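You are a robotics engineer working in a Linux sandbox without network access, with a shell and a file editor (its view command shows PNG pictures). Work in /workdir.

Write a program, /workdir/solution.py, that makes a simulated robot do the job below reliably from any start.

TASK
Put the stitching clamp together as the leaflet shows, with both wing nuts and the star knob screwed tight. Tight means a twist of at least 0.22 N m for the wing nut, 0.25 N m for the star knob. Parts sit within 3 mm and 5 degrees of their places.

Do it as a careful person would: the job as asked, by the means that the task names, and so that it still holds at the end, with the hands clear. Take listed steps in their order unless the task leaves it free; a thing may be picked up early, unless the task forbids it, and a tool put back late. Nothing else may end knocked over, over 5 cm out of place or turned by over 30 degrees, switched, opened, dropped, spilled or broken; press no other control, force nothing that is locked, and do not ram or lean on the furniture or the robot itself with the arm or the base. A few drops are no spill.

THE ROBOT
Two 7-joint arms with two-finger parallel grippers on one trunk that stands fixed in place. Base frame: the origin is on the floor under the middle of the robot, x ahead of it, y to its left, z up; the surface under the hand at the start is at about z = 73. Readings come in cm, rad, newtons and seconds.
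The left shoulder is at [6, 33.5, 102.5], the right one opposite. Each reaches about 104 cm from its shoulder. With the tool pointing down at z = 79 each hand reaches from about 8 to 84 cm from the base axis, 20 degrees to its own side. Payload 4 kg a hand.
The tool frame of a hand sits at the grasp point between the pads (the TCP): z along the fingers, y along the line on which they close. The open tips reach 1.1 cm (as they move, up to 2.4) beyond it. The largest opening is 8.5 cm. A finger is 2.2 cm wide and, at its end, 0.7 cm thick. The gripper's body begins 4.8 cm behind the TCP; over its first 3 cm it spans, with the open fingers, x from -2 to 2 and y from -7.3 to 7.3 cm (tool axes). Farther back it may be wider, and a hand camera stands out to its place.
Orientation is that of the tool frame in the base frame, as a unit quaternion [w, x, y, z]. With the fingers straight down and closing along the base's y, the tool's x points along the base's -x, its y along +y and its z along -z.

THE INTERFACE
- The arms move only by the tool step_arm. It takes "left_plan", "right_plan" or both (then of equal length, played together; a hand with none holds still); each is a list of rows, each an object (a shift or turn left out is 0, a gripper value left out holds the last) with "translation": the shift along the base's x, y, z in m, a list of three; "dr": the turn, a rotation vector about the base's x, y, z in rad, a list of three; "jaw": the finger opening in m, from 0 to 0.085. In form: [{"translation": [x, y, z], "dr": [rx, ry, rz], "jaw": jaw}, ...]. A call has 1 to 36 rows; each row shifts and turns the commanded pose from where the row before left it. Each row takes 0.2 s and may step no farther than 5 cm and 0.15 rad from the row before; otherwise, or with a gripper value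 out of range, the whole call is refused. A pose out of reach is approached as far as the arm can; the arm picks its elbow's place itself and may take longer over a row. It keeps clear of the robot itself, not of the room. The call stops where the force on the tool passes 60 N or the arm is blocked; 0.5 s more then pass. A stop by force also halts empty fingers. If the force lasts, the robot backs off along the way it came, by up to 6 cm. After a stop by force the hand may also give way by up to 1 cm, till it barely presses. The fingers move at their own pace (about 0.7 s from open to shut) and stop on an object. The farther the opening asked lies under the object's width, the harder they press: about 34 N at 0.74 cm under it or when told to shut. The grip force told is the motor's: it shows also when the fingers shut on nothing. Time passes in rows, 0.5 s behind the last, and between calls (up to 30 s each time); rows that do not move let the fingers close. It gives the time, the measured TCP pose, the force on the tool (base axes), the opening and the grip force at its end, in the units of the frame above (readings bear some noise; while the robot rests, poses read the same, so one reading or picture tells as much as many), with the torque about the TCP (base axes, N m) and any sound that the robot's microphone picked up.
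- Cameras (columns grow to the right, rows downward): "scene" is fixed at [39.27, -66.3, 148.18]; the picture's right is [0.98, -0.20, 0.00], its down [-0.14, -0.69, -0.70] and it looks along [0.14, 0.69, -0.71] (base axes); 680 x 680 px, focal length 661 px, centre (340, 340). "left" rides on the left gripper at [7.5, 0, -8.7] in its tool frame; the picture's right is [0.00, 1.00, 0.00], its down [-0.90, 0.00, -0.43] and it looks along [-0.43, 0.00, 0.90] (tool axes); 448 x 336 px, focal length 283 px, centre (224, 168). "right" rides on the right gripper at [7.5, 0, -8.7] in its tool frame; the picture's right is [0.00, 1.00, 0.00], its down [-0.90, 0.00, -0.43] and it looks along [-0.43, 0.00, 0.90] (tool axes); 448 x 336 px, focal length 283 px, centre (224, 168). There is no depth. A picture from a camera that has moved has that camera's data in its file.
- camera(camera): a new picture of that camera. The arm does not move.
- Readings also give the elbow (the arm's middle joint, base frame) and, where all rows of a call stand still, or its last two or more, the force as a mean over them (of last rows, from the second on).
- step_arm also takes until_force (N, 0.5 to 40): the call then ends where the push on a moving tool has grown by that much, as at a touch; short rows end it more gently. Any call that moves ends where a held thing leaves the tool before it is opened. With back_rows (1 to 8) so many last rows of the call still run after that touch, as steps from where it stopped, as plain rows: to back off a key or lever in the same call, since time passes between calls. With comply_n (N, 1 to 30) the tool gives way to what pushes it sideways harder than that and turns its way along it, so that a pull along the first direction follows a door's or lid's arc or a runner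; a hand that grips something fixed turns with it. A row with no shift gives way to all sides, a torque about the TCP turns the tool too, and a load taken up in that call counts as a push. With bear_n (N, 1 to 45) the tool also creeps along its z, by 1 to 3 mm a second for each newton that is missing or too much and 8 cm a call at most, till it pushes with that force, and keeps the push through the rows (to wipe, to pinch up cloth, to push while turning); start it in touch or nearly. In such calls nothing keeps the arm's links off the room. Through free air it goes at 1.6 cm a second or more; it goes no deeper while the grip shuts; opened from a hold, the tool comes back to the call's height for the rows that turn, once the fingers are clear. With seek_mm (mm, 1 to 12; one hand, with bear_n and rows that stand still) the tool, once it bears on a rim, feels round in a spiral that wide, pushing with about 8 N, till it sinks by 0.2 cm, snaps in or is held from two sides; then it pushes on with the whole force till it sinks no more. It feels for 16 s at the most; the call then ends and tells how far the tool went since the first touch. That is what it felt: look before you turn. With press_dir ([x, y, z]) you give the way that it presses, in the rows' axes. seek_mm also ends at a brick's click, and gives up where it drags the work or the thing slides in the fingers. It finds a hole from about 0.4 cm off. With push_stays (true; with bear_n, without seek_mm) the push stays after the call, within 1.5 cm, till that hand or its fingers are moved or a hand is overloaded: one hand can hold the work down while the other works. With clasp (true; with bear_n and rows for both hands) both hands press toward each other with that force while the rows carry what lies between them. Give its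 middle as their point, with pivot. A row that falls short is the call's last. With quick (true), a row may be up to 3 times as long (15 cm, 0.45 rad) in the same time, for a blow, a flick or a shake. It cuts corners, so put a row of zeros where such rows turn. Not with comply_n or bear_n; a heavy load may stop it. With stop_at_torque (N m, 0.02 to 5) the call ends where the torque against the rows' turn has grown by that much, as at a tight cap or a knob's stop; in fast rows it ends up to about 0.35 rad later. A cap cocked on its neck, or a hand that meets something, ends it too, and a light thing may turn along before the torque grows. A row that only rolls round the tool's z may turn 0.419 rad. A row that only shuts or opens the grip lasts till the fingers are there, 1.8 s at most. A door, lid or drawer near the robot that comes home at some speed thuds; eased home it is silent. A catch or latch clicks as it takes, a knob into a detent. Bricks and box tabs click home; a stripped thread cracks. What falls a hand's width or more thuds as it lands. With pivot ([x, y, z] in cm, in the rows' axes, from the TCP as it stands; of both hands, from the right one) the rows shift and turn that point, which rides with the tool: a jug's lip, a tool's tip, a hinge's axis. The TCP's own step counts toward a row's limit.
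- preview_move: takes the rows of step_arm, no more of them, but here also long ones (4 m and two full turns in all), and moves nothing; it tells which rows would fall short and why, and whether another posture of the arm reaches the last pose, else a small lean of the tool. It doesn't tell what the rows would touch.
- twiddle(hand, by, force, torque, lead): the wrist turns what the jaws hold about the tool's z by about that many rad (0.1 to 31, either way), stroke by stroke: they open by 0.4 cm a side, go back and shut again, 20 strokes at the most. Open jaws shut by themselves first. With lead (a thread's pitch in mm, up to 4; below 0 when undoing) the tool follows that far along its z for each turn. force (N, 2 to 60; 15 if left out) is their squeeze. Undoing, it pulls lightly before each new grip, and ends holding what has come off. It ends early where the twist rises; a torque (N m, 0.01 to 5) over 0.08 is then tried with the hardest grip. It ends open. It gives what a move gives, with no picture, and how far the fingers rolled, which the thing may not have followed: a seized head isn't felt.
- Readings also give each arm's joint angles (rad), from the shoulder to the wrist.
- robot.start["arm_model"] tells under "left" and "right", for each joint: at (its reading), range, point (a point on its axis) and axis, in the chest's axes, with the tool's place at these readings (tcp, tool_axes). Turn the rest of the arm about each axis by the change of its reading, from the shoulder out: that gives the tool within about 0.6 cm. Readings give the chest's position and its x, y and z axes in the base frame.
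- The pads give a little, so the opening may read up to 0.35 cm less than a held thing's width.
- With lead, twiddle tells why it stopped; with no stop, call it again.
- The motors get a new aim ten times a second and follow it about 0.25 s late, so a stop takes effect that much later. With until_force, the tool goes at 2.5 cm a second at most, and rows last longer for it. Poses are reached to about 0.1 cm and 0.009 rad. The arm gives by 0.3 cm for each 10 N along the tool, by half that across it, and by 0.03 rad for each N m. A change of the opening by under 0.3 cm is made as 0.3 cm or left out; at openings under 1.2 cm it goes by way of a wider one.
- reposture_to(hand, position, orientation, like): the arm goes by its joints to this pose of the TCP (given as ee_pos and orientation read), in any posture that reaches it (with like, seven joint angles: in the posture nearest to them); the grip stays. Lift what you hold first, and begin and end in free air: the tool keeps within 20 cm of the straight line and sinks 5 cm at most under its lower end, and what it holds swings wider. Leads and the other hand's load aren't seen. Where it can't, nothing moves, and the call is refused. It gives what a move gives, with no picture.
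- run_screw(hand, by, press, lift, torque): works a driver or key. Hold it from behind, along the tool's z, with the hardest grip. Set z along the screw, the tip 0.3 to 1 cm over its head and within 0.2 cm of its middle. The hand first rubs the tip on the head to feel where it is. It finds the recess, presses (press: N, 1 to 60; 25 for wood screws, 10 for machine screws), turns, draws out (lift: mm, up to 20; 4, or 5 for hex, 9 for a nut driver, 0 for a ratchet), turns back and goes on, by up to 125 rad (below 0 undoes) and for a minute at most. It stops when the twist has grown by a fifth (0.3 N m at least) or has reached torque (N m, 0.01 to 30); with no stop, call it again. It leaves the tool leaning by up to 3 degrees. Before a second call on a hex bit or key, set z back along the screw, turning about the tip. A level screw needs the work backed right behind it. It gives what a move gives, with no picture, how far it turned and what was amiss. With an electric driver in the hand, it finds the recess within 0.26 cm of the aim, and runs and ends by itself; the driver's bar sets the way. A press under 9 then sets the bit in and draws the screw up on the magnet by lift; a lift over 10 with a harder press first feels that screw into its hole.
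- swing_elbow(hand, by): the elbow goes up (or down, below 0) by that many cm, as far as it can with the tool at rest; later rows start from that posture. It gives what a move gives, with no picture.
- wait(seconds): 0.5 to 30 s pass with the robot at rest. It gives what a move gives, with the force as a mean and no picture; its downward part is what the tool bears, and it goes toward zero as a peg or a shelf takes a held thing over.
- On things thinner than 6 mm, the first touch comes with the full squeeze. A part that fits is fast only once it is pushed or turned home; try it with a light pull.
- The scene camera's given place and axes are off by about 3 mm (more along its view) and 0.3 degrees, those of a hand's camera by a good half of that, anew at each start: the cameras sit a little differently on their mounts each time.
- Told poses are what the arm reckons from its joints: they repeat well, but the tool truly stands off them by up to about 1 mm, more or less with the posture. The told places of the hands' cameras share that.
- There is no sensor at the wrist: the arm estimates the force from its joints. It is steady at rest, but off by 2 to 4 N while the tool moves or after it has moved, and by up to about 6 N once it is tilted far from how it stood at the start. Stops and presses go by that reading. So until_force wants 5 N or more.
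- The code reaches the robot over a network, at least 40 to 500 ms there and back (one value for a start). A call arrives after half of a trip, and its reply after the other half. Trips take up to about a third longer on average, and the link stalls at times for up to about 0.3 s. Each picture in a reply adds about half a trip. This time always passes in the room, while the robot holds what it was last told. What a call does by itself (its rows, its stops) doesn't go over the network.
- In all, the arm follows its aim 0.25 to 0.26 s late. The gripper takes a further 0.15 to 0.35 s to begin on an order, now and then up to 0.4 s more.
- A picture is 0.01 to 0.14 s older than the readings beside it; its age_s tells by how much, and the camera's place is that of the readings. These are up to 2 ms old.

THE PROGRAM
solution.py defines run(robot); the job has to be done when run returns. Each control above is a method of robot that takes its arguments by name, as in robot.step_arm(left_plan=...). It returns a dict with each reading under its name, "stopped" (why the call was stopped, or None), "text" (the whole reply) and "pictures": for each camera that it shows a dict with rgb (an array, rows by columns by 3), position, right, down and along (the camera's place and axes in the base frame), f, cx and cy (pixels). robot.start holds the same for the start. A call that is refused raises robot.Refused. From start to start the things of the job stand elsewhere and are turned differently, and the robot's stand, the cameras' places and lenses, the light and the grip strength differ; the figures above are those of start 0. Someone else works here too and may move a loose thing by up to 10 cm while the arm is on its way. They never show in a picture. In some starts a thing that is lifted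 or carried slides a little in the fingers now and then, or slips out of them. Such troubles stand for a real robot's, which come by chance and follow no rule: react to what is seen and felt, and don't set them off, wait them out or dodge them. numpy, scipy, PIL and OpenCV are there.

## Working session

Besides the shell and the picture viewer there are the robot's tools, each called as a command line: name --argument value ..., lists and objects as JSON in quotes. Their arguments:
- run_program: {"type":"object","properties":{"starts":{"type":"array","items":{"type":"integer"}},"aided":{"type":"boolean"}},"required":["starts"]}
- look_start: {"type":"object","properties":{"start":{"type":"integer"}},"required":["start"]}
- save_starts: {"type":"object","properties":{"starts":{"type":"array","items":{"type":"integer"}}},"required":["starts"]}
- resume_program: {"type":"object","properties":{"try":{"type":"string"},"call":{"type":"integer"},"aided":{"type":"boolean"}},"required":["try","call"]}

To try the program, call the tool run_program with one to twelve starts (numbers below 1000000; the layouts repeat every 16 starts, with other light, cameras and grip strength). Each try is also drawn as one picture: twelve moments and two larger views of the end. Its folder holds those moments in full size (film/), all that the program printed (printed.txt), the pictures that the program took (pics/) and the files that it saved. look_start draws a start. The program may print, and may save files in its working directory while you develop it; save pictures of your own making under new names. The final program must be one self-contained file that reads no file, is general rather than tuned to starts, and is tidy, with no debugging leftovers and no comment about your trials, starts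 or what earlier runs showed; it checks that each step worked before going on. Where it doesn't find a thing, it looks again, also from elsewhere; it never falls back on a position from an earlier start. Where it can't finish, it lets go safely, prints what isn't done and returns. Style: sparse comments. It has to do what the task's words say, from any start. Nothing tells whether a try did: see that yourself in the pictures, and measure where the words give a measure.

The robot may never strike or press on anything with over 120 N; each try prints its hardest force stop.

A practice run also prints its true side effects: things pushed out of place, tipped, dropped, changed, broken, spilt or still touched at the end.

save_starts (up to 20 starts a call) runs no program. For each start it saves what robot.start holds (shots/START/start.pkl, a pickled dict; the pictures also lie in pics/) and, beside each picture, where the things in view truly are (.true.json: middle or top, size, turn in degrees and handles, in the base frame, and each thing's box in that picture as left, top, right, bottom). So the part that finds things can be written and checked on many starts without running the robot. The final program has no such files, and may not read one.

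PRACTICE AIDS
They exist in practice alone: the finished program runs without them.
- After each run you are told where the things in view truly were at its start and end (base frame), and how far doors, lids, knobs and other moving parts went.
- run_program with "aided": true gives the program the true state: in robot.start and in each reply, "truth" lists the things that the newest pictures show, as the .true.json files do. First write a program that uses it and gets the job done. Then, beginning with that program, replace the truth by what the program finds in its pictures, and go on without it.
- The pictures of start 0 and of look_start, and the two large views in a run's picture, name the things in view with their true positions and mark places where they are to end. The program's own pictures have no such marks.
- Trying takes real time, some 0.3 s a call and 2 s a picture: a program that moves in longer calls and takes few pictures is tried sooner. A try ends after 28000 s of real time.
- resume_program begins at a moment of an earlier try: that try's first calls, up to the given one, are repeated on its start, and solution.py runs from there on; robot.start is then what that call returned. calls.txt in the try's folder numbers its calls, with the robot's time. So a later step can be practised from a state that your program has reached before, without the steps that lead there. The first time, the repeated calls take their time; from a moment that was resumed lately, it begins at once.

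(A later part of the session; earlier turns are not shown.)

run_program --starts '[1,5,10,12,4,13]' --aided true

```text
start 1: the program ran to its end; ended at 865 s after 448 calls; force stops 0; side effects: none; picture: runs/018_start1/film.png
truly, at the start (base frame, cm): bolted clamp jaw middle [51.9, 4.8, 78.6], turned -91.0 degrees; spacer block middle [56.7, 31.5, 76.0], turned -89.0 degrees; leather shim middle [47.7, 31.7, 75.5], turned -91.0 degrees; jaw pad middle [38.7, 31.8, 75.5], turned -91.0 degrees; clamp spring middle [35.5, -2.3, 76.2], turned -135.0 degrees; drilled clamp jaw middle [40.9, 5.2, 77.0], turned -91.0 degrees; clamp washer middle [38.1, -16.7, 75.4], turned -91.0 degrees; clamp washer middle [38.0, -22.2, 75.4], turned -91.0 degrees; clamp washer middle [37.9, -27.7, 75.4], turned -91.0 degrees; wing nut middle [43.2, -25.0, 75.5], turned -136.0 degrees; wing nut middle [47.2, 1.9, 75.5], turned 88.0 degrees; star knob middle [53.6, -33.4, 74.4], turned 167.0 degrees; stitching clamp work board middle [47.9, 4.1, 74.9], turned -91.0 degrees; stitching clamp leaflet middle [76.7, -3.2, 86.3], turned -90.0 degrees
truly, at the end (base frame, cm): bolted clamp jaw middle [51.9, 4.9, 78.6], turned -91.0 degrees; spacer block middle [52.1, 12.4, 77.8], turned -91.0 degrees; leather shim middle [52.1, 12.4, 79.5], turned -91.0 degrees; jaw pad middle [51.8, -10.1, 77.7], turned -1.0 degrees; drilled clamp jaw middle [52.0, 3.2, 79.8], turned -91.0 degrees; clamp washer middle [52.0, 9.1, 81.6], turned -1.0 degrees; clamp washer middle [47.8, 17.0, 74.6], turned 101.0 degrees; clamp washer middle [52.1, 15.6, 81.6], turned -57.0 degrees; wing nut middle [47.2, 1.9, 75.5], turned 88.0 degrees; star knob middle [53.6, -33.4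, 74.4], turned 167.0 degrees
washer: the washer slipped out of the fingers
washer: the washer can't be taken
washer: the washer can't be taken
washer: the washer can't be taken
washer: the washer can't be taken
washer: the washer can't be taken
washer: the washer can't be taken
Not done: washer, wing nut, wing nut, star knob

start 5: the program ran to its end; ended at 710 s after 441 calls; force stops 0; side effects: none; picture: runs/018_start5/film.png
truly, at the start (base frame, cm): bolted clamp jaw middle [51.5, -4.8, 78.6], turned -89.0 degrees; spacer block middle [57.4, 24.6, 76.0], turned -6.0 degrees; leather shim middle [46.5, 21.9, 75.5], turned -89.0 degrees; jaw pad middle [37.5, 21.7, 75.5], turned -89.0 degrees; clamp spring middle [60.9, -9.7, 76.2], turned 135.0 degrees; drilled clamp jaw middle [40.5, -4.7, 77.0], turned -89.0 degrees; clamp washer middle [38.5, -26.8, 75.4], turned -89.0 degrees; clamp washer middle [38.6, -32.3, 75.4], turned -89.0 degrees; clamp washer middle [38.7, -37.8, 75.4], turned -89.0 degrees; wing nut middle [31.3, -6.4, 74.2], turned -150.0 degrees; wing nut middle [61.2, -21.7, 75.5], turned -116.0 degrees; star knob middle [47.4, -32.3, 75.7], turned 102.0 degrees; stitching clamp work board middle [47.5, -5.6, 74.9], turned -89.0 degrees; stitching clamp leaflet middle [75.4, -6.6, 86.3], turned -90.0 degrees
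truly, at the end (base frame, cm): bolted clamp jaw middle [51.9, -4.9, 78.6], turned -90.0 degrees; spacer block middle [51.9, 2.5, 77.8], turned -89.0 degrees; leather shim middle [51.9, 2.5, 79.5], turned 91.0 degrees; drilled clamp jaw middle [51.9, -6.7, 79.8], turned -90.0 degrees; clamp washer middle [51.9, 5.8, 81.6], turned -7.0 degrees; clamp washer middle [51.9, -0.7, 81.6], turned 56.0 degrees; clamp washer middle [51.9, -9.7, 81.6], turned -149.0 degrees; wing nut middle [51.9, -0.7, 83.2], turned -127.0 degrees; wing nut middle [51.9, 5.8, 83.2], turned -121.0 degrees; star knob middle [51.9, -9.7, 83.4], turned 116.0 degrees

start 10: the program ran to its end; ended at 1013 s after 540 calls; force stops 0; side effects: none; picture: runs/018_start10/film.png
truly, at the start (base frame, cm): bolted clamp jaw middle [61.4, 0.8, 78.6], turned -89.0 degrees; spacer block middle [72.6, 33.2, 75.9], turned -34.0 degrees; leather shim middle [56.5, 27.4, 75.5], turned -89.0 degrees; jaw pad middle [47.5, 27.3, 75.5], turned -89.0 degrees; clamp spring middle [40.6, -12.7, 73.7], turned 94.0 degrees; drilled clamp jaw middle [50.4, 0.8, 77.0], turned -89.0 degrees; clamp washer middle [48.3, -21.2, 75.4], turned -89.0 degrees; clamp washer middle [48.4, -26.7, 75.4], turned -89.0 degrees; clamp washer middle [48.5, -32.2, 75.4], turned -89.0 degrees; wing nut middle [70.6, -5.0, 75.5], turned 65.0 degrees; wing nut middle [44.4, -36.2, 74.0], turned 169.0 degrees; star knob middle [62.0, -33.2, 75.7], turned -87.0 degrees; stitching clamp work board middle [57.4, -0.1, 74.9], turned -89.0 degrees
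truly, at the end (base frame, cm): bolted clamp jaw middle [61.4, 0.6, 78.6], turned -90.0 degrees; spacer block middle [61.5, 8.0, 77.8], turned -90.0 degrees; leather shim middle [61.5, 8.0, 79.5], turned -90.0 degrees; jaw pad middle [61.5, -14.4, 77.7], turned 180.0 degrees; drilled clamp jaw middle [61.5, -1.2, 79.8], turned -90.0 degrees; clamp washer middle [61.5, -4.2, 81.6], turned -179.0 degrees; clamp washer middle [61.5, 4.9, 81.6], turned 62.0 degrees; clamp washer middle [61.4, 11.4, 81.6], turned -28.0 degrees; wing nut middle [61.4, 4.8, 83.2], turned -117.0 degrees; wing nut middle [61.4, 11.3, 83.2], turned -111.0 degrees; star knob middle [61.5, -4.2, 83.4], turned 58.0 degrees

start 12: the program ran to its end; ended at 1270 s after 628 calls; force stops 0; side effects: none; picture: runs/018_start12/film.png
truly, at the start (base frame, cm): bolted clamp jaw middle [64.3, -10.3, 78.6], turned 94.0 degrees; spacer block middle [66.3, 26.2, 76.0], turned 139.0 degrees; leather shim middle [52.0, 22.1, 75.5], turned -90.0 degrees; jaw pad middle [43.0, 22.1, 75.5], turned -90.0 degrees; clamp spring middle [39.8, -15.4, 76.2], turned 144.0 degrees; drilled clamp jaw middle [45.5, -4.4, 77.0], turned -90.0 degrees; clamp washer middle [43.0, -26.4, 75.4], turned -90.0 degrees; clamp washer middle [43.0, -31.9, 75.4], turned -90.0 degrees; clamp washer middle [43.0, -37.4, 75.4], turned -90.0 degrees; wing nut middle [54.5, -24.7, 75.5], turned 17.0 degrees; wing nut middle [56.8, -41.2, 74.0], turned 163.0 degrees; star knob middle [36.0, -27.7, 74.5], turned -103.0 degrees; stitching clamp work board middle [52.5, -5.4, 74.9], turned -90.0 degrees; stitching clamp leaflet middle [82.5, -9.6, 86.3], turned -96.0 degrees
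truly, at the end (base frame, cm): bolted clamp jaw middle [64.5, -10.4, 78.6], turned 94.0 degrees; spacer block middle [65.0, -17.8, 77.8], turned 94.0 degrees; leather shim middle [65.0, -17.8, 79.5], turned -86.0 degrees; jaw pad middle [63.5, 4.6, 77.7], turned 4.0 degrees; drilled clamp jaw middle [64.4, -8.7, 79.8], turned 94.0 degrees; clamp washer middle [65.1, -21.1, 81.6], turned 61.0 degrees; clamp washer middle [64.8, -14.6, 81.6], turned 17.0 degrees; wing nut middle [65.1, -21.1, 83.2], turned 103.0 degrees; wing nut middle [64.7, -14.6, 83.2], turned -72.0 degrees; star knob middle [64.2, -5.6, 83.6], turned 75.0 degrees
star knob: the bolted jaw isn't where it was
star knob: the bolted jaw isn't where it was
star knob: the bolted jaw isn't where it was
star knob: the bolted jaw isn't where it was
star knob: the bolted jaw isn't where it was
star knob: the bolted jaw isn't where it was
Not done: star knob

start 4: the program ran to its end; ended at 344 s after 192 calls; force stops 0; side effects: none; picture: runs/018_start4/film.png
truly, at the start (base frame, cm): bolted clamp jaw middle [51.4, 6.3, 78.6], turned -91.0 degrees; spacer block middle [59.9, 34.2, 76.0], turned -76.0 degrees; leather shim middle [47.3, 33.1, 75.5], turned -91.0 degrees; jaw pad middle [38.3, 33.3, 75.5], turned -91.0 degrees; clamp spring middle [33.4, -22.8, 76.2], turned -3.0 degrees; drilled clamp jaw middle [40.4, 6.8, 77.0], turned -91.0 degrees; clamp washer middle [37.5, -15.2, 75.4], turned -91.0 degrees; clamp washer middle [37.4, -20.7, 75.4], turned -91.0 degrees; wing nut middle [43.1, -25.5, 75.5], turned -18.0 degrees; wing nut middle [32.3, -8.3, 75.5], turned -146.0 degrees; star knob middle [59.3, -5.7, 75.7], turned 109.0 degrees; stitching clamp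 leaflet middle [77.9, -1.8, 86.3], turned -91.0 degrees; stitching clamp work board middle [47.3, 5.6, 74.9], turned -91.0 degrees
truly, at the end (base frame, cm): bolted clamp jaw middle [51.4, 6.3, 78.6], turned -91.0 degrees; spacer block middle [59.9, 34.2, 76.0], turned -76.0 degrees; leather shim middle [47.3, 33.1, 75.5], turned -91.0 degrees; jaw pad middle [45.0, 7.2, 74.7], turned -56.0 degrees; drilled clamp jaw middle [40.4, 6.8, 77.0], turned -91.0 degrees; clamp washer middle [37.5, -15.2, 75.4], turned -91.0 degrees; wing nut middle [32.3, -8.3, 75.5], turned -146.0 degrees; star knob middle [59.3, -5.7, 75.7], turned 109.0 degrees
jaw pad: the jaw pad slipped out of the fingers
jaw pad: the jaw pad can't be taken
jaw pad: the jaw pad can't be taken
jaw pad: the jaw pad can't be taken
jaw pad: the jaw pad can't be taken
jaw pad: the jaw pad can't be taken
Not done: jaw pad, spacer, shim, spring, drilled jaw, washer, washer, washer, wing nut, wing nut, star knob

start 13: the program ran to its end; ended at 789 s after 450 calls; force stops 0; side effects: none; picture: runs/018_start13/film.png
truly, at the start (base frame, cm): bolted clamp jaw middle [50.8, 10.3, 78.6], turned -93.0 degrees; spacer block middle [61.9, 42.8, 76.0], turned -100.0 degrees; leather shim middle [47.5, 37.2, 75.5], turned -93.0 degrees; jaw pad middle [38.5, 37.6, 75.5], turned -93.0 degrees; clamp spring middle [44.1, -7.5, 76.2], turned 161.0 degrees; drilled clamp jaw middle [39.8, 11.0, 77.0], turned -93.0 degrees; clamp washer middle [36.3, -10.8, 75.4], turned -93.0 degrees; clamp washer middle [36.1, -16.3, 75.4], turned -93.0 degrees; clamp washer middle [35.8, -21.8, 75.4], turned -93.0 degrees; wing nut middle [59.9, -13.1, 75.5], turned 9.0 degrees; wing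 nut middle [31.9, -4.5, 75.5], turned 83.0 degrees; star knob middle [61.4, -25.6, 74.8], turned 125.0 degrees; stitching clamp work board middle [46.8, 9.7, 74.9], turned -93.0 degrees; stitching clamp leaflet middle [77.9, 11.1, 86.3], turned -81.0 degrees
truly, at the end (base frame, cm): bolted clamp jaw middle [50.6, 10.4, 78.6], turned -93.0 degrees; spacer block middle [51.0, 17.9, 77.8], turned 87.0 degrees; leather shim middle [51.0, 17.9, 79.5], turned 87.0 degrees; jaw pad middle [49.9, -4.6, 77.7], turned -2.0 degrees; drilled clamp jaw middle [50.6, 8.6, 79.8], turned -93.0 degrees; clamp washer middle [50.9, 14.6, 81.6], turned 26.0 degrees; clamp washer middle [50.4, 5.7, 81.6], turned -6.0 degrees; clamp washer middle [51.2, 21.1, 81.6], turned 174.0 degrees; wing nut middle [50.9, 14.7, 83.2], turned 69.0 degrees; wing nut middle [51.2, 21.2, 83.2], turned -104.0 degrees; star knob middle [50.4, 5.7, 83.4], turned -109.0 degrees
```

```bash
cd /workdir; dev/brief.sh $(cd runs; ls -d 018*) | cut -c1-520
```

```text
== 018_start1
 jaw pad 0: EX [ 53. -33.3 74.5] [(star knob, [53.81 -32.53 73.54 y36.9 t47.2], 0.73, 7.5)] EX [47.4 1.6 74.5] [(spring, [47.11 1.81 74.50 y-0.4 t0.0], 0.35, 0.8), (wing nut, [47.24 1.83 74.49 y87.7 t0.0], 0.75, 6.5)] EX [35.3 -2.2 74.5] [(spring, [35.50 -2.34 74.50 y2.4 t0.0], 0.67, 6.6)] i0.82 way(1.1,l,p0.0,0) ll0.8 b0.85 d0.51 L-0.15 b0.78 S[0.04 0.04 0.01 y-0.7 t0.8] 0.77
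134.0 spacer 0: i0.61 id0.64t1.4 way(1.5,l,p0.0,0) ll0.49 b0.78 d0.56 L-0.18 b0.7 S[-0.05 -0.00 -0.05 y-0.0 t0.4] 0.72
184.2 shim 0: i0.86 way(1.3,l,p0.0,0) ll0.72 b0.7 d0.57 L0.13 b0.82 S[-0.06 0.02 -0.03 y0.1 t0.9] 0.82
232.3 spring 0: i0.52 id0.53t0.0 way(2.1,r,p0.0,0) ll0.63 b0.81 d0.64 L0.05 b0.78 S[-0.05 0.10 0.12 y0.0 t0.6] 0.63
288.1 drilled jaw 0: i0.89 way(1.2,l,p0.0,0) ll0.86 b0.69 d0.59 L0.03 b0.74 S[-0.04 0.03 0.07 y0.0 t0.8] 0.82
341.8 washer 0: i0.93 way(2.0,l,p0.0,0) ll0.75 !stopped in row 15 (left hand): the held thing left the tool;
     TROUBLE the washer slipped out of the fingers
366.4 washer 1: b0.76 S[-0.04 -0.06 0.03 y0.0 t0.0] 0.17 i0.93 way(2.1,r,p0.25,0) ll0.93 b0.69 d0.63 L0.36 b0.67 S[0.03 -0.02 0.02 y0.0 t0.1] 0.76
481.4 washer 0: i0.89 way(1.7,r,p0.0,0) ll0.86 b0.71 d0.5 L0.26 b0.78 S[-0.01 0.06 0.07 y-0.0 t0.2] 0.81
533.6 washer 0: i0.9
     TROUBLE the washer can't be taken
543.2 washer 1: b0.73 S[-0.10 -0.05 0.01 y0.0 t0.0] 0.15 i0.91
     TROUBLE the washer can't be taken
608.8 washer 2: b0.74 S[-0.05 -0.06 -0.03 y0.0 t0.0] 0.16 i0.87
     TROUBLE the washer can't be taken
671.7 washer 3: b0.73 S[-0.08 -0.05 -0.04 y0.0 t0.0] 0.18 i0.92
     TROUBLE the washer can't be taken
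736.0 washer 4: b0.74 S[-0.09 -0.07 -0.00 y0.0 t0.0] 0.16 i0.91
     TROUBLE the washer can't be taken
795.7 washer 5: b0.74 S[-0.08 -0.07 -0.02 y0.0 t0.0] 0.16 i0.93
     TROUBLE the washer can't be taken
     END 7 real 1156
== 018_start10
 jaw pad 0: EX [ 39.4 -12.9 74.5] [(spring, [42.77 -12.48 73.68 y179.8 t90.0], 0.52, 3.0), (wing nut, [41.17 -12.58 73.00 y4.4 t0.0], 0.4, 1.4)] EX [70.8 -4.9 74.5] [(spring, [70.52 -5.09 73.00 y-0.3 t0.0], 0.44, 1.7), (wing nut, [70.61 -5.08 74.50 y65.1 t0.0], 0.78, 6.9)] EX [ 42.6 -13.1 74.5] [(spring, [42.32 -12.54 73.66 y-51.2 t86.3], 0.56, 3.6)] EX [66.7 35.3 74.5] [(spring, [68.11 34.17 73.38 y4.4 t68.8], 0.43, 1.2)] EX [52.4 16.1 74.5] [(spring, [48.78 14.58 75.18 y-174.0 t90.0], 0.12, -0.2)] EX [ 52.9 -14.7
207.0 spacer 0: i0.77 way(3.9,r,p0.25,0) ll0.8 i0.79t12.9 way(5.2,l,p0.75,0) ll0.88 i0.75 way(2.0,l,p0.0,0) ll0.68 b0.84 d0.57 L-0.03 b0.86 S[0.04 0.01 -0.04 y0.1 t0.1] 0.79
316.5 shim 0: i0.92 way(1.5,l,p0.0,0) ll0.83 b0.81 d0.58 L0.67 b0.84 S[0.00 0.01 -0.00 y0.1 t0.7] 0.81
359.6 spring 0: i0.53t86.5 id0.55t96.4 way(4.5,r,p1.0,0) ll0.71 b0.8 d-0.12 c0.02 c0.02 c0.03 c0.18 L0.15 b0.81 S[0.03 -0.06 -0.06 y0.1 t0.2] 0.58
428.2 drilled jaw 0: i0.77 way(1.4,l,p0.0,0) ll0.95 b0.78 d0.53 L0.06 b0.82 S[-0.03 0.01 0.10 y-0.2 t0.3] 0.87
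473.2 washer 0: i0.79 way(2.3,r,p0.25,0) ll0.93 b0.66 d0.58 L0.36 b0.78 S[0.04 -0.05 0.07 y0.0 t0.3] 0.84
526.6 washer 0: i0.82 way(2.0,r,p0.0,0) ll0.86 b0.7 d0.56 L0.36 b0.77 S[-0.01 0.03 0.02 y-0.0 t0.2] 0.82
581.1 washer 0: i0.77 way(1.5,r,p0.0,0) ll0.86 b0.65 d0.59 L0.36 b0.68 S[-0.01 0.02 0.02 y0.0 t0.3] 0.86
628.3 wing nut 0: i0.74 way(7.9,r,p0.0,1.57) ll0.71 i0.76 way(1.6,l,p0.0,0) ll0.84 b0.67 d0.21 L0.74 b0.78 S[0.00 -0.01 0.64 y131.1 t0.1] 0.78
782.8 wing nut 0: i0.76 way(2.2,l,p0.0,0) ll0.66 b0.65 d0.26 L0.67 b0.73 S[0.05 0.00 0.69 y131.4 t0.2] 0.76
897.1 star knob 0: i0.76 way(1.8,r,p0.0,0) ll0.75 b0.79 d0.23 L0.73 b0.62 S[-0.05 -0.05 0.54 y10.8 t0.3] 0.75
     END 11 real 2470
== 018_start12
 jaw pad 0: EX [ 36.3 -28. 74.5] [(star knob, [36.77 -27.15 73.61 y-3.7 t46.8], 0.72, 7.2)] i0.74 way(1.2,l,p0.0,0) ll0.82 b0.81 d0.31 L0.04 b0.72 S[0.03 0.03 0.03 y0.6 t0.2] 0.74
112.1 spacer 0: i0.69 way(3.4,l,p0.5,0) ll0.55 b0.82 d0.55 L-0.16 b0.86 S[0.04 -0.02 0.02 y0.4 t0.4] 0.82
167.8 shim 0: i0.93 way(2.2,r,p0.25,0) ll0.94 b0.83 d0.54 L0.25 b0.86 S[-0.02 -0.03 0.00 y0.1 t0.3] 0.89
231.0 spring 0: i0.7 way(2.1,r,p0.0,0) ll0.73 b0.87 d0.58 L0.03 b0.89 S[0.00 -0.07 0.03 y0.2 t0.5] 0.73
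273.9 drilled jaw 0: i0.92 way(1.3,r,p0.0,0) ll0.85 b0.81 d0.56 L0.07 b0.81 S[0.03 -0.06 0.13 y0.2 t0.6] 0.93
319.2 washer 0: i0.91 way(1.4,r,p0.0,0) ll0.9 b0.74 d0.58 L0.41 b0.79 S[-0.01 0.06 0.06 y0.0 t0.2] 0.86
360.8 washer 0: i0.89 way(1.4,r,p0.0,0) ll0.91 b0.75 d0.48 L0.35 b0.78 S[-0.01 0.03 0.02 y-0.0 t0.3] 0.81
400.9 washer 0: i0.94 way(1.8,r,p0.0,0) ll0.87 b0.7 d0.56 L0.32 b0.84 S[-0.01 0.02 -0.02 y-0.0 t0.3] 0.82
440.2 wing nut 0: i0.86 way(2.5,r,p0.0,0) ll0.77 b0.74 d0.24 L0.7 b0.81 S[0.03 -0.01 0.64 y160.6 t0.1] 0.82
559.4 wing nut 0: i0.81 way(10.7,r,p-0.5,1.57) ll0.6 i0.87 way(2.5,r,p0.0,0) ll0.71 b0.72 d0.24 L0.72 b0.77 S[0.01 -0.00 0.66 y161.4 t0.1] 0.8
713.2 star knob 0: i0.74t46.8 way(4.3,l,p0.5,0) ll0.66 i0.64 id0.64t0.0 way(2.0,r,p0.0,0) ll0.76 b0.76 d0.24 L0.67 b0.49
     TROUBLE the bolted jaw isn't where it was
823.8 star knob 1: b0.62 S[-0.09 0.05 0.50 y40.9 t0.7] 0.86 b0.47
     TROUBLE the bolted jaw isn't where it was
911.2 star knob 2: b0.63 S[-0.08 0.06 0.51 y40.7 t0.7] 0.87 b0.46
     TROUBLE the bolted jaw isn't where it was
993.1 star knob 3: b0.62 S[-0.12 0.04 0.57 y40.8 t0.4] 0.85 b0.48
     TROUBLE the bolted jaw isn't where it was
1077.5 star knob 4: b0.59 S[-0.09 0.05 0.49 y40.8 t0.7] 0.87 b0.47
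     TROUBLE the bolted jaw isn't where it was
1166.7 star knob 5: b0.62 S[-0.05 0.04 0.52 y40.8 t0.6] 0.86 b0.49
     TROUBLE the bolted jaw isn't where it was
     END 10 real 3163
== 018_start13
 jaw pad 0: EX [ 60.5 -26. 74.5] [(star knob, [60.27 -25.62 74.24 y49.2 t63.1], 0.65, 6.0)] EX [44.2 -7.8 74.5] [(spring, [44.10 -7.61 74.50 y3.3 t0.0], 0.68, 6.9)] i0.87 way(1.0,l,p0.0,0) ll0.92 b0.89 d0.28 L0.07 b0.88 S[0.04 -0.01 0.07 y0.3 t0.7] 0.79
108.8 spacer 0: i0.8 way(1.5,l,p0.0,0) ll0.82 b0.86 d0.58 L-0.02 b0.8 S[0.04 0.10 -0.05 y-0.4 t1.5] 0.74
150.2 shim 0: i0.95 way(1.2,l,p0.0,0) ll0.94 b0.75 d0.61 L0.7 b0.82 S[-0.03 0.03 0.03 y-0.4 t1.0] 0.9
192.1 spring 0: i0.69 way(1.8,r,p0.0,0) ll0.66 b0.72 d0.5 L0.03 b0.87 S[-0.06 0.05 0.11 y-0.1 t0.9] 0.61
237.4 drilled jaw 0: i0.95 way(1.1,l,p0.0,0) ll0.92 b0.79 d0.58 L0.04 b0.79 S[-0.11 -0.02 0.08 y0.2 t0.5] 0.91
284.6 washer 0: i0.94 way(1.9,l,p0.0,0) ll0.87 b0.69 d0.51 L0.26 b0.68 S[0.04 0.07 0.06 y-0.0 t0.3] 0.86
323.4 washer 0: i0.94 way(1.8,r,p0.0,0) ll0.89 b0.73 d0.63 L0.35 b0.82 S[-0.03 -0.03 -0.00 y-0.0 t0.4] 0.82
369.1 washer 0: i0.92 way(1.7,r,p0.0,0) ll0.84 b0.74 d0.52 L0.37 b0.8 S[-0.02 0.00 0.05 y-0.0 t0.2] 0.79
404.9 wing nut 0: i0.74 way(2.1,l,p0.0,0) ll0.68 b0.69 d0.25 L0.69 b0.79 S[0.03 0.05 0.68 y131.6 t0.2] 0.79
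527.4 wing nut 0: i0.69 PV:right right hand would fall short: row 17, 18, 19, 20, 21, 22, way(3.5,l,p0.0,0) ll0.83 b0.69 d0.28 L0.65 b0.76 S[-0.02 0.02 0.61 y131.5 t0.1] 0.75
648.5 star knob 0: i0.71t62.8 way(4.8,r,p1.0,0) ll0.76 i0.73 way(1.0,l,p0.0,0) ll0.69 b0.75 d0.27 L0.64 b0.65 S[0.01 -0.04 0.61 y10.1 t0.1] 0.78
     END 11 real 2125
== 018_start4
 jaw pad 0: i0.84 way(1.1,l,p0.0,0) ll0.89 !stopped in row 15 (left hand): the held thing left the tool;
     TROUBLE the jaw pad slipped out of the fingers
69.7 jaw pad 1: b0.88 S[0.00 -0.05 -0.31 y-0.1 t0.2] 0.67 i0.81
     TROUBLE the jaw pad can't be taken
121.6 jaw pad 2: b0.85 S[0.01 -0.04 -0.32 y-0.1 t0.3] 0.67 i0.83
     TROUBLE the jaw pad can't be taken
174.8 jaw pad 3: b0.85 S[0.02 -0.04 -0.32 y-0.1 t0.4] 0.67 i0.84
     TROUBLE the jaw pad can't be taken
228.0 jaw pad 4: b0.82 S[0.00 -0.02 -0.26 y-0.2 t0.1] 0.68 i0.84
     TROUBLE the jaw pad can't be taken
282.6 jaw pad 5: b0.85 S[0.00 -0.02 -0.28 y-0.3 t0.2] 0.66 i0.81
     TROUBLE the jaw pad can't be taken
     END 0 real 545
== 018_start5
 jaw pad 0: EX [ 61.4 -10. 74.5] [(spring, [61.01 -9.86 74.50 y0.6 t0.0], 0.75, 7.8), (wing nut, [61.01 -9.78 74.50 y137.2 t0.0], 0.41, 1.6)] EX [31.1 -6.6 74.5] [(wing nut, [31.85 -6.42 73.35 y29.2 t31.5], 0.72, 5.6)] i0.92 way(1.3,r,p0.0,0) ll0.92 b0.88 d0.3 L0.06 b0.85 S[0.00 0.05 0.07 y-0.0 t0.6] 0.83
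104.7 spacer 0: i0.71 way(1.5,l,p0.0,0) ll0.69 b0.79 d0.58 L0.06 b0.77 S[0.05 0.15 -0.04 y0.0 t2.2] 0.77
148.0 shim 0: i0.82 way(1.3,l,p0.0,0) ll0.77 b0.75 d0.49 L0.62 b0.81 S[-0.00 0.04 0.02 y-0.4 t1.1] 0.84
189.9 spring 0: i0.66 id0.67t1.1 way(2.3,r,p0.25,0) ll0.68 b0.83 d0.64 L0.22 b0.86 S[0.06 0.02 -0.07 y0.0 t0.1] 0.64
236.8 drilled jaw 0: i0.89 way(1.2,r,p0.0,0) ll0.89 b0.71 d0.58 L-0.02 b0.81 S[-0.10 0.05 0.09 y0.0 t0.2] 0.89
270.7 washer 0: i0.92 way(1.7,r,p0.0,0) ll0.89 b0.7 d0.19 L0.33 b0.76 S[0.03 -0.07 0.02 y-0.0 t0.1] 0.83
306.4 washer 0: i0.91 way(1.3,r,p0.0,0) ll0.83 b0.76 d0.61 L0.41 b0.79 S[-0.01 -0.02 -0.00 y0.0 t0.2] 0.85
342.4 washer 0: i0.8 way(1.6,r,p0.0,0) ll0.91 b0.68 d0.6 L0.27 b0.76 S[-0.06 -0.03 -0.00 y-0.0 t0.1] 0.82
376.0 wing nut 0: i0.74 way(4.9,r,p0.0,0.5) ll0.79 b0.73 d0.25 L0.68 b0.75 S[0.01 0.00 0.58 y162.5 t0.1] 0.8
477.1 wing nut 0: i0.69t30.8 way(4.4,r,p0.25,0) ll0.84 i0.76 way(1.8,r,p0.0,0) ll0.78 b0.75 d0.24 L0.72 b0.67 S[0.01 0.01 0.58 y11.1 t0.2] 0.76
606.0 star knob 0: i0.78 way(1.6,r,p0.0,0) ll0.72 b0.8 d0.27 L0.69 b0.68 S[-0.02 -0.02 0.63 y10.4 t0.1] 0.78
     END 11 real 2028
```

```bash
cd /workdir; ls; ls dev dev/src runs; wc -l dev/src/*; cat dev/build.sh; cat dev/ed.py; cat dev/brief.sh
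```

```text
dev
mont.py
pics
runs
sheet.py
shots
solution.py
start0
v
dev:
base0.py
brief.sh
build.sh
e10.py
e2.py
e3.py
e4.py
e5.py
e6.py
e7.py
e8.py
e9.py
ed.py
lib.py
mount_left.pkl
mount_right.pkl
odd_poses.pkl
off1.py
off10.py
off11.py
off12.py
off13.py
off14.py
off15.py
off16.py
off17.py
off18.py
off19.py
off2.py
off20.py
off21.py
off22.py
off3.py
off4.py
off5.py
off6.py
off7.py
off8.py
off9.py
off_fit.py
p1.py
src
src_old
t1.py
t2.py
t3.py
t4.py
t5.py
t6.py
t7.py
util.py

dev/src:
a_geom.py
b_shape.py
c_parts.py
d_vision.py
dev_log.py
e_find.py
f_hand.py
g_plan.py
h_room.py
i_job.py

runs:
002_start2
003_start2
004_start2
005_start2
006_start2
006_start4
007_start2
007_start4
007_start7
008_start4
009_start16
009_start17
009_start18
009_start19
009_start20
009_start21
009_start22
009_start23
009_start24
009_start25
009_start26
009_start27
010_start28
010_start29
010_start30
010_start31
011_start4
012_start4
013_start4
014_start0
014_start3
014_start4
014_start9
015_start1
015_start10
015_start12
015_start2
015_start5
015_start6
016_start4
017_start3
017_start4
017_start9
018_start1
018_start10
018_start12
018_start13
018_start4
018_start5
   81 dev/src/a_geom.py
  110 dev/src/b_shape.py
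  174 dev/src/c_parts.py
  157 dev/src/d_vision.py
   28 dev/src/dev_log.py
  186 dev/src/e_find.py
  164 dev/src/f_hand.py
  190 dev/src/g_plan.py
  244 dev/src/h_room.py
  345 dev/src/i_job.py
 1679 total
#!/bin/bash
cd /workdir/dev; cat src/[a-z]_*.py src/dev_log.py "$@" > ../solution.py
def sub(f,a,b,n=1):
    f='/workdir/dev/src/'+f
    s=open(f).read(); assert s.count(a)==n,(f,a,s.count(a)); open(f,'w').write(s.replace(a,b))
def between(f,a,b,new):
    f='/workdir/dev/src/'+f
    s=open(f).read(); assert s.count(a)==1,(f,a,s.count(a)); i=s.index(a); j=s.index(b,i+1) if b else len(s); open(f,'w').write(s[:i]+new+s[j:])
#!/bin/bash
# one line per step
for d in "$@"; do echo "== $d"; python3 - "$d" <<'P'
import sys,re
out=[];t=''
for l in open(f'/workdir/runs/{sys.argv[1]}/log.txt'):
    s=l.strip()
    if l.startswith('      '):
        if not s.startswith('view'): t=s.split()[0]
        if 'stopped' in s and 'until_force' not in s: out[-1]+=' !'+s[s.index('stopped'):][:60]
        continue
    if s.startswith('STEP'): out.append(f'{t} {s[5:]}:')
    elif s.startswith('way'): w=s.split(); i=w.index('pitch'); out[-1]+=f" way({w[i-2]},{w[i-1][0]},p{w[i+1]},{re.search(r'yaw=([-0-9.]+)',s).group(1)[:4]})"
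    elif s.startswith('inspect'): out[-1]+=' i'+s.split()[-1]+(s.split()[-2][:-1] if float(s.split()[-2][1:-1])>2 else '')
    elif s.startswith('identify'): out[-1]+=' id'+s.split()[-1]+s.split()[-2][:-1]
    elif s.startswith('last look'): out[-1]+=' ll'+s.split()[-2]
    elif s.startswith('touch'): out[-1]+=' d'+s.split()[-1]
    elif s.startswith('circle'): out[-1]+=' c'+s.split()[-1]
    elif s.startswith('left to'): out[-1]+=' L'+s.split()[-1]
    elif s.startswith('on seat'): out[-1]+=' S'+s[s.index('['):]
    elif s.startswith('base'): out[-1]+=' b'+s.split()[-1]
    elif s.startswith('twist'): out[-1]+=' '+s.split()[1]
    elif s.startswith('examine'): out[-1]+=' EX'+re.sub(r'\s+',' ',s[7:]).replace("'","")
    elif s.startswith(('TROUBLE','END','no look','Trace')): out[-1]+='\n     '+s
    elif s.startswith('preview') and 'every row' not in s: out[-1]+=' PV:'+s[8:70]
print('\n'.join(out))
P
done
```

```bash
cd /workdir/dev/src; cat a_geom.py b_shape.py c_parts.py
```

```text
"""Assembles the stitching clamp. Lengths are in cm, angles in rad, poses are 4 x 4 matrices."""
import contextlib
import functools
import itertools
import math
from collections import namedtuple
from dataclasses import dataclass, replace

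import cv2
import numpy as np
from scipy.spatial import ConvexHull
from scipy.spatial.transform import Rotation

X, Y, Z = np.eye(3)
DOWN = np.diag([-1.0, 1.0, -1.0])
PI, NEVER = math.pi, math.inf


class Trouble(Exception):
    """A step didn't go as it should."""


# ---------------------------------------------------------------- poses

def turn(vector):
    return cv2.Rodrigues(np.asarray(vector, float))[0]


def turn_of(R):
    return Rotation.from_matrix(R).as_rotvec()


def pose(p=(0, 0, 0), R=np.eye(3)):
    T = np.eye(4)
    T[:3, :3], T[:3, 3] = R, p
    return T


def flat_pose(x, y, z, yaw):
    return pose((x, y, z), turn(Z * yaw))


def inverse(T):
    return pose(-T[:3, :3].T @ T[:3, 3], T[:3, :3].T)


def carry(T, points):
    return np.asarray(points, float) @ T[:3, :3].T + T[:3, 3]


def shifted(T, by):
    return pose(T[:3, 3] + by, T[:3, :3])


def raised_to(T, z):
    return shifted(T, Z * max(z - T[2, 3], 0))


def turned(T, about, by):
    R = turn(by)
    return pose(about + R @ (T[:3, 3] - about), R @ T[:3, :3])


def yaw_of(T):
    return math.atan2(T[1, 0], T[0, 0])


def tilt_of(T):
    return math.acos(np.clip(T[2, 2], -1, 1))


def wrapped(angle, period=2 * PI):
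    return (angle + period / 2) % period - period / 2


def unit(v):
    return v / (np.linalg.norm(v, axis=-1, keepdims=True) + 1e-12)


def norm(v):
    return float(np.linalg.norm(v))


# ---------------------------------------------------------------- shapes

def circle(r, n=24, x=0.0, y=0.0):
    a = np.arange(n) * 2 * PI / n
    return np.stack([x + r * np.cos(a), y + r * np.sin(a)], 1)


def rounded(length, width, r):
    a = np.linspace(0, PI / 2, 5)
    corner = np.stack([length / 2 - r + r * np.cos(a), width / 2 - r + r * np.sin(a)], 1)
    return np.vstack([corner, corner[::-1] * [-1, 1], -corner, corner[::-1] * [1, -1]])


def at_height(outline, z):
    return np.column_stack([outline, np.full(len(outline), z)])


def box_corners(x0, x1, y0, y1, z0, z1):
    return np.array(list(itertools.product((x0, x1), (y0, y1), (z0, z1))), float)


def half_spaces(points):
    return np.unique(ConvexHull(points).equations.round(5), axis=0)


def hidden_by(solids, points, eye, shrink=0.04):
    """Which points have a convex solid between them and the eye."""
    hidden = np.zeros(len(points), bool)
    for planes in solids:
        here = points @ planes[:, :3].T + planes[:, 3] + shrink
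        there = planes[:, :3] @ eye + planes[:, 3] + shrink
        t = here / (here - there + 1e-12)
        enter = np.where(here > 0, np.where(there < 0, t, 2), 0).max(1)
        leave = np.where((here <= 0) & (there > 0), t, 1).min(1)
        hidden |= enter < leave
    return hidden


class Shape:
    """Convex pieces, and samples along the edges, each with its tangent and the normals of its two faces."""

    def __init__(self, step, creases=1.0):
        self.step, self.creases, self.rows, self.pieces = step, creases, [], []

    def edge(self, a, b, n1, n2, weight=1.0, crease=None):
        length = norm(b - a)
        n = max(1, round(length / self.step))
        sharp = n1 @ n2 < 0.7 if crease is None else crease
        for t in (np.arange(n) + 0.5) / n:
            self.rows.append([*(a + t * (b - a)), *unit(b - a), *n1, *n2, sharp, weight * length / n / self.step])

    def loft(self, low, high, rims=(1.0, 1.0), sides=1.0, solid=True):
        axis = unit(high.mean(0) - low.mean(0))
        low2, high2 = np.roll(low, -1, 0), np.roll(high, -1, 0)
        if np.cross(low - low.mean(0), low2 - low.mean(0)).sum(0) @ axis < 0:
            return self.loft(low[::-1], high[::-1], rims, sides, solid)
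        normals = unit(np.cross(low2 - low, high - low))
        for i, n in enumerate(normals):
            for a, b, other, weight in ((low[i], high[i], normals[i - 1], sides), (low[i], low2[i], -axis, rims[0]),
                                        (high[i], high2[i], axis, rims[1])):
                if weight:
                    self.edge(a, b, n, other, weight)
        return self.blocks(np.vstack([low, high])) if solid else self

    def prism(self, outline, z0, z1, **how):
        return self.loft(at_height(outline, z0), at_height(outline, z1), **how)

    def slab(self, profile, thickness, **how):
        faces = [np.insert(np.array(profile, float), 1, y, axis=1) for y in (-thickness / 2, thickness / 2)]
        return self.loft(*faces, **how)

    def ring(self, outline, z, facing=1, weight=1.0):
        points = at_height(outline, z)
        for a, b in zip(points, np.roll(points, -1, 0)):
            self.edge(a, b, Z * facing, Z * facing, weight, crease=True)
        return self

    def blocks(self, *corner_sets):
        self.pieces += [np.array(corners, float) for corners in corner_sets]
        return self

    def add(self, other, T, weight=1.0):
        rows = np.array(other.rows, float)
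        rows[:, :12] = (rows[:, :12].reshape(-1, 3) @ T[:3, :3].T).reshape(-1, 12)
        rows[:, :3] += T[:3, 3]
        rows[:, 13] *= weight
        self.rows += rows.tolist()
        return self.blocks(*other.at(T))

    def at(self, T):
        return [carry(T, corners) for corners in self.pieces]

    def done(self):
        rows = np.array(self.rows, float)
        self.points, self.tangents, self.n1, self.n2 = (rows[:, i:i + 3] for i in (0, 3, 6, 9))
        self.sharp, self.weights = rows[:, 12] > 0, rows[:, 13]
        self.solids = [half_spaces(corners) for corners in self.pieces]
        corners = np.vstack(self.pieces)
        self.hull = corners[ConvexHull(corners).vertices]
        self.middle = (corners.min(0) + corners.max(0)) / 2
        return self

    def visible(self, eye):
        ray = eye - self.points
        front1, front2 = (ray * self.n1).sum(1) > 0, (ray * self.n2).sum(1) > 0
        index = np.flatnonzero(np.where(self.sharp, front1 | front2, front1 != front2))
        index = index[~hidden_by(self.solids, self.points[index], eye)]
        return index, self.weights[index] * np.where((front1 & front2)[index], self.creases, 1)


# ---------------------------------------------------------------- the parts, each with z up from the face it rests on

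BOLTS, BOLT_TOP, THREAD_PITCH = (-10.75, -4.25, 4.75), 8.17, 0.125
PINS_X, PINS_TOP = 15.0, 3.35
BOARD_THICKNESS = 1.5
BOARD_TOP = 73.0 + BOARD_THICKNESS


def across(profile, half_width):
    return [(x, y, z) for x, z in profile for y in (-half_width, half_width)]


def bolted_jaw():
    s = Shape(0.4)
    tip = [(10.25, 1.76), (12.25, 0), (17.25, 2.0), (17.25, 2.98), (12.75, 2.98)]
    s.slab([(-17.25, 0), *tip[1:], tip[0], (-17.25, 1.76)], 5.0, solid=False)
    s.blocks(box_corners(-17.25, 12.25, -2.5, 2.5, 0, 1.76), across(tip, 2.5))
    s.step = 0.15
    for x in BOLTS:
        s.prism(circle(0.395, 24, x), 5.7, BOLT_TOP - 0.12, rims=(0, 0))
        s.ring(circle(0.31, 12, x), BOLT_TOP)
    for y in (-1.3, 1.3):
        s.ring(circle(0.22, 12, PINS_X, y), PINS_TOP)
    return s.done()


def drilled_jaw():
    s = Shape(0.4)
    tip = [(8.5, 0), (11.1, -1.22), (15.5, -1.22), (15.5, -0.2), (10.5, 1.78)]
    s.slab([(-15.5, 0), *tip, (-15.5, 1.78)], 5.0, solid=False)
    s.blocks(box_corners(-15.5, 10.5, -2.5, 2.5, 0, 1.78), across(tip, 2.5),
             box_corners(11.1, 15.4, -2.5, 2.5, -1.62, -1.22))
    s.step = 0.1
    for x in BOLTS:
        s.ring(circle(0.44, 16, x - 1.75), 1.78)
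    return s.done()


def plate(length, width, thickness, corner, hole, hole_x):
    s = Shape(0.25).prism(rounded(length, width, corner), 0, thickness, rims=(0.5, 1))
    s.step = 0.1
    for x in (-hole_x, hole_x):
        s.ring(circle(hole, 16, x), thickness).ring(circle(hole, 16, x), 0, -1)
    return s.done()


def washer():
    s = Shape(0.15).prism(circle(1.195, 36), 0, 0.2, rims=(0.3, 1))
    return s.ring(circle(0.445, 16), 0.2).ring(circle(0.445, 16), 0, -1).done()


def wing_nut():
    s = Shape(0.12).prism(circle(0.77), 0, 1.0, rims=(0.3, 1), sides=0.4)
    s.ring(circle(0.43, 16), 1.0).ring(circle(0.43, 16), 0, -1)
    wing = np.array([(0.7, 0.27), (1.83, 0.97), (1.88, 1.4), (1.86, 1.78), (1.62, 2.0), (1.08, 2.0), (0.68, 1.0)])
    for side in (-1, 1):
        s.slab(wing * [side, 1], 0.31, rims=(0.7, 0.7), sides=0.7)
    return s.done()


def star_knob():
    star = circle(1, 60) * (1.9 + 0.3 * np.cos(np.arange(60) * PI / 5))[:, None]
    s = Shape(0.15, creases=0.4).prism(star, 1.35, 2.38, solid=False)
    lobes = np.array([(2.2, 0), (2.0, 0.42), (1.35, 0.75), (-1.35, 0.75), (-2.0, 0.42)])
    lobes = np.vstack([at_height(np.vstack([lobes, -lobes]), z) for z in (1.35, 2.38)])
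    s.blocks(*(lobes @ turn(Z * k * PI / 3) for k in range(3)))
    return s.prism(circle(0.8), 0, 1.35, rims=(0.5, 0), sides=0.5).done()


def spring():
    s = Shape(0.12).prism(circle(0.68), 0.1, 3.36, rims=(0.8, 0.8), sides=0.6)
    for z, facing in itertools.product(np.linspace(0.55, 2.85, 6), (-1, 1)):
        s.ring(circle(0.65), z, facing, 0.8)
    return s.ring(circle(0.5), 3.36, 1, 0.6).ring(circle(0.5), 0.1, -1, 0.6).blocks(at_height(circle(0.68), 0).tolist() + [Z]).done()


# the tool's yaw, the width, the fingertips' height and how much higher they may be, a cost, a shift along x,
# the turn by which the fingers square the part, and the tool's pitches
Grip = namedtuple("Grip", "yaw width tips spare cost along skew pitches", defaults=(0, 0, 0, tuple(np.arange(-12, 13) / 4)))
# log red/green, log green/blue and log brightness against the board's green; size and height of the top face
Face = namedtuple("Face", "colour length width height")


@dataclass(eq=False)
class Part:
    name: str
    shape: Shape
    period: float
    grips: tuple = ()
    face: Face = None
    stand: float = 0.0
    threaded: bool = False
    most_tilt: float = 180
    bears: tuple = ()


def plate_grips(tips, spare):
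    return tuple(Grip(0, 5.0, tips, spare, abs(along) / 3, along) for along in (0, -3, 3))


BOLTED_JAW = Part("bolted jaw", bolted_jaw(), 2 * PI, face=Face((0.46, 0.13, 0.36), 34.5, 5, 1.9), most_tilt=0)
DRILLED_JAW = Part("drilled jaw", drilled_jaw(), 2 * PI, (Grip(0, 5.0, 0.1, 0.9, along=-1),),
                   Face((0.44, 0.1, 0.5), 31, 5, 4.0), stand=0.75, most_tilt=30)
PAD = Part("jaw pad", plate(5, 4.3, 0.4, 0.48, 0.3, 1.3), PI, (Grip(0, 4.3, 0, 0.15), Grip(PI / 2, 5.0, 0, 0.15, 1)),
           Face((0.66, 0.05, -0.2), 5, 4.3, 1.0), stand=0.8, most_tilt=90)
SPACER = Part("spacer", plate(12.5, 5, 3, 0.35, 0.45, 3.25), PI, plate_grips(1.0, 0.9), Face((0.62, 0.05, -0.7), 12.5, 5, 2.6))
SHIM = Part("shim", plate(12.5, 5, 0.4, 0.38, 0.45, 3.25), PI, plate_grips(-0.2, 0.32), Face((0.76, 0.32, 0), 12.5, 5, 1.0),
            stand=0.8)
SPRING = Part("spring", spring(), 0, (Grip(0, 1.38, 1.4, 0.8),), most_tilt=90)
# a washer that lies flat is only held by the corners of the fingertips
WASHER = Part("washer", washer(), 0, (Grip(0, 2.35, -0.25, 0.1), *(Grip(0, 2.35, 0, 0.2, 1.5, -2.6 * p, pitches=(p,)) for p in (-0.25, 0.25))),
              stand=0.8, most_tilt=36)
NUT = Part("wing nut", wing_nut(), PI, (*(Grip(yaw, 1.52, 0.25, 0.45, 2.4 * abs(yaw), skew=yaw) for yaw in (0, 0.5, -0.5)),
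                                        *(Grip(PI / 2, 3.7, 0.25, 1.0, 2 + abs(x), x) for x in (0, 0.5, -0.5)),
                                        Grip(0, 0.31, 1.05, 0.55, 5, 1.4), Grip(0, 0.31, 1.05, 0.55, 5, -1.4)), threaded=True)
KNOB = Part("star knob", star_knob(), PI / 3, (Grip(0, 4.0, 1.1, 0.6), Grip(PI / 6, 4.35, 1.1, 0.6, 1.2)), threaded=True)

# the leaflet's order; each seat is in the bolted jaw's frame
STEPS = [(PAD, flat_pose(PINS_X, 0, 2.98, PI / 2)), (SPACER, flat_pose(-7.5, 0, 1.76, 0)), (SHIM, flat_pose(-7.5, 0, 4.76, 0)),
         (SPRING, flat_pose(BOLTS[2], 0, 1.76, 0)), (DRILLED_JAW, flat_pose(1.75, 0, 5.16, 0)),
         *((WASHER, flat_pose(x, 0, 6.94, 0)) for x in BOLTS),
         *((part, flat_pose(x, 0, 7.14, 0)) for part, x in zip((NUT, NUT, KNOB), BOLTS))]


def entry_height(part, seat):
    """How far above its seat a part first meets the pins or bolts."""
    return (PINS_TOP if part is PAD else BOLT_TOP) - seat[2, 3]


# ---------------------------------------------------------------- the gripper, in its tool frame

MOUNT = pose((7.5, 0, -8.7), turn(Y * -0.4445) @ turn(Z * PI / 2))
WIDEST = 8.5


def open_fingers():
    s = Shape(0.15)
    lines = [((-1.1, 4.27, -2.4), (-1.1, 4.27, 0.8), -Y), ((-0.8, 4.27, 1.13), (0.8, 4.27, 1.13), -Y),
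             ((1.14, 4.37, 0.69), (1.14, 4.78, 0.69), X), ((1.14, 4.88, 0.55), (1.14, 4.88, -2.55), X),
             ((1.14, 4.5, -2.67), (1.14, 4.83, -2.67), X)]
    for (a, b, normal), mirror in itertools.product(lines, (np.ones(3), np.array([1, -1, 1]))):
        s.edge(a * mirror, b * mirror, normal * mirror, normal * mirror, crease=True)
    return s.blocks(box_corners(-0.1, 0.1, -4.7, 4.7, -0.9, -0.7)).done()


OPEN_FINGERS = open_fingers()


def finger_reach(opening):
    return float(np.interp(opening, (0, 1, 2.4, 4, 5, 6, 7, 8.5), (2.45, 2.44, 2.38, 2.23, 2.08, 1.88, 1.63, 1.09)))


def gripper_boxes(opening):
    """Rows of x0, x1, y0, y1, z0, z1: the two pads first, then the rest of the fingers, the body and the cameras."""
    tip, half = finger_reach(opening), opening / 2
    finger = [(-1.1, 1.1, half, half + 0.72, tip - 3.8, tip), (-1.0, 1.0, half, half + 1.3, tip - 4.4, tip - 0.6),
              (-1.6, 1.6, half, half + 3.3, tip - 6.5, tip - 4.2), (-2.0, 2.0, half, 6.4 + 0.13 * opening, -9.6, tip - 6.2)]
    boxes = [b for x0, x1, y0, y1, z0, z1 in finger for b in ((x0, x1, y0, y1, z0, z1), (x0, x1, -y1, -y0, z0, z1))]
    return np.array(boxes + [(-2, 2, -4.2, 4.2, -10, -4.8), (-4, 4, -4, 4, -34, -9.8), (-5.7, -3, -2.5, 2.5, -12.5, -8.1),
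                             (6.5, 10.1, -1.8, 1.8, -12.5, -8.1), (3, 8.2, -5, 5, -19, -12.5)])


@functools.lru_cache(None)
def gripper_cloud(opening, boxes=None):
    """Points on the gripper, each with the share of a margin that it has to keep above things."""
    clouds = []
    for box in gripper_boxes(opening)[:boxes]:
        spacing = np.clip(-box[5] / 6, 0.55, 1.6)
        grid = np.stack(np.meshgrid(*(np.linspace(a, b, 2 + int((b - a) / spacing)) for a, b in box.reshape(3, 2))), -1)
        clouds.append(grid[(np.isclose(grid, box[::2]) | np.isclose(grid, box[1::2])).any(-1)])
    cloud, tip = np.vstack(clouds), finger_reach(opening)
    return np.column_stack([cloud, np.clip((tip - cloud[:, 2] - 1) / 4, 0, 1)])
```

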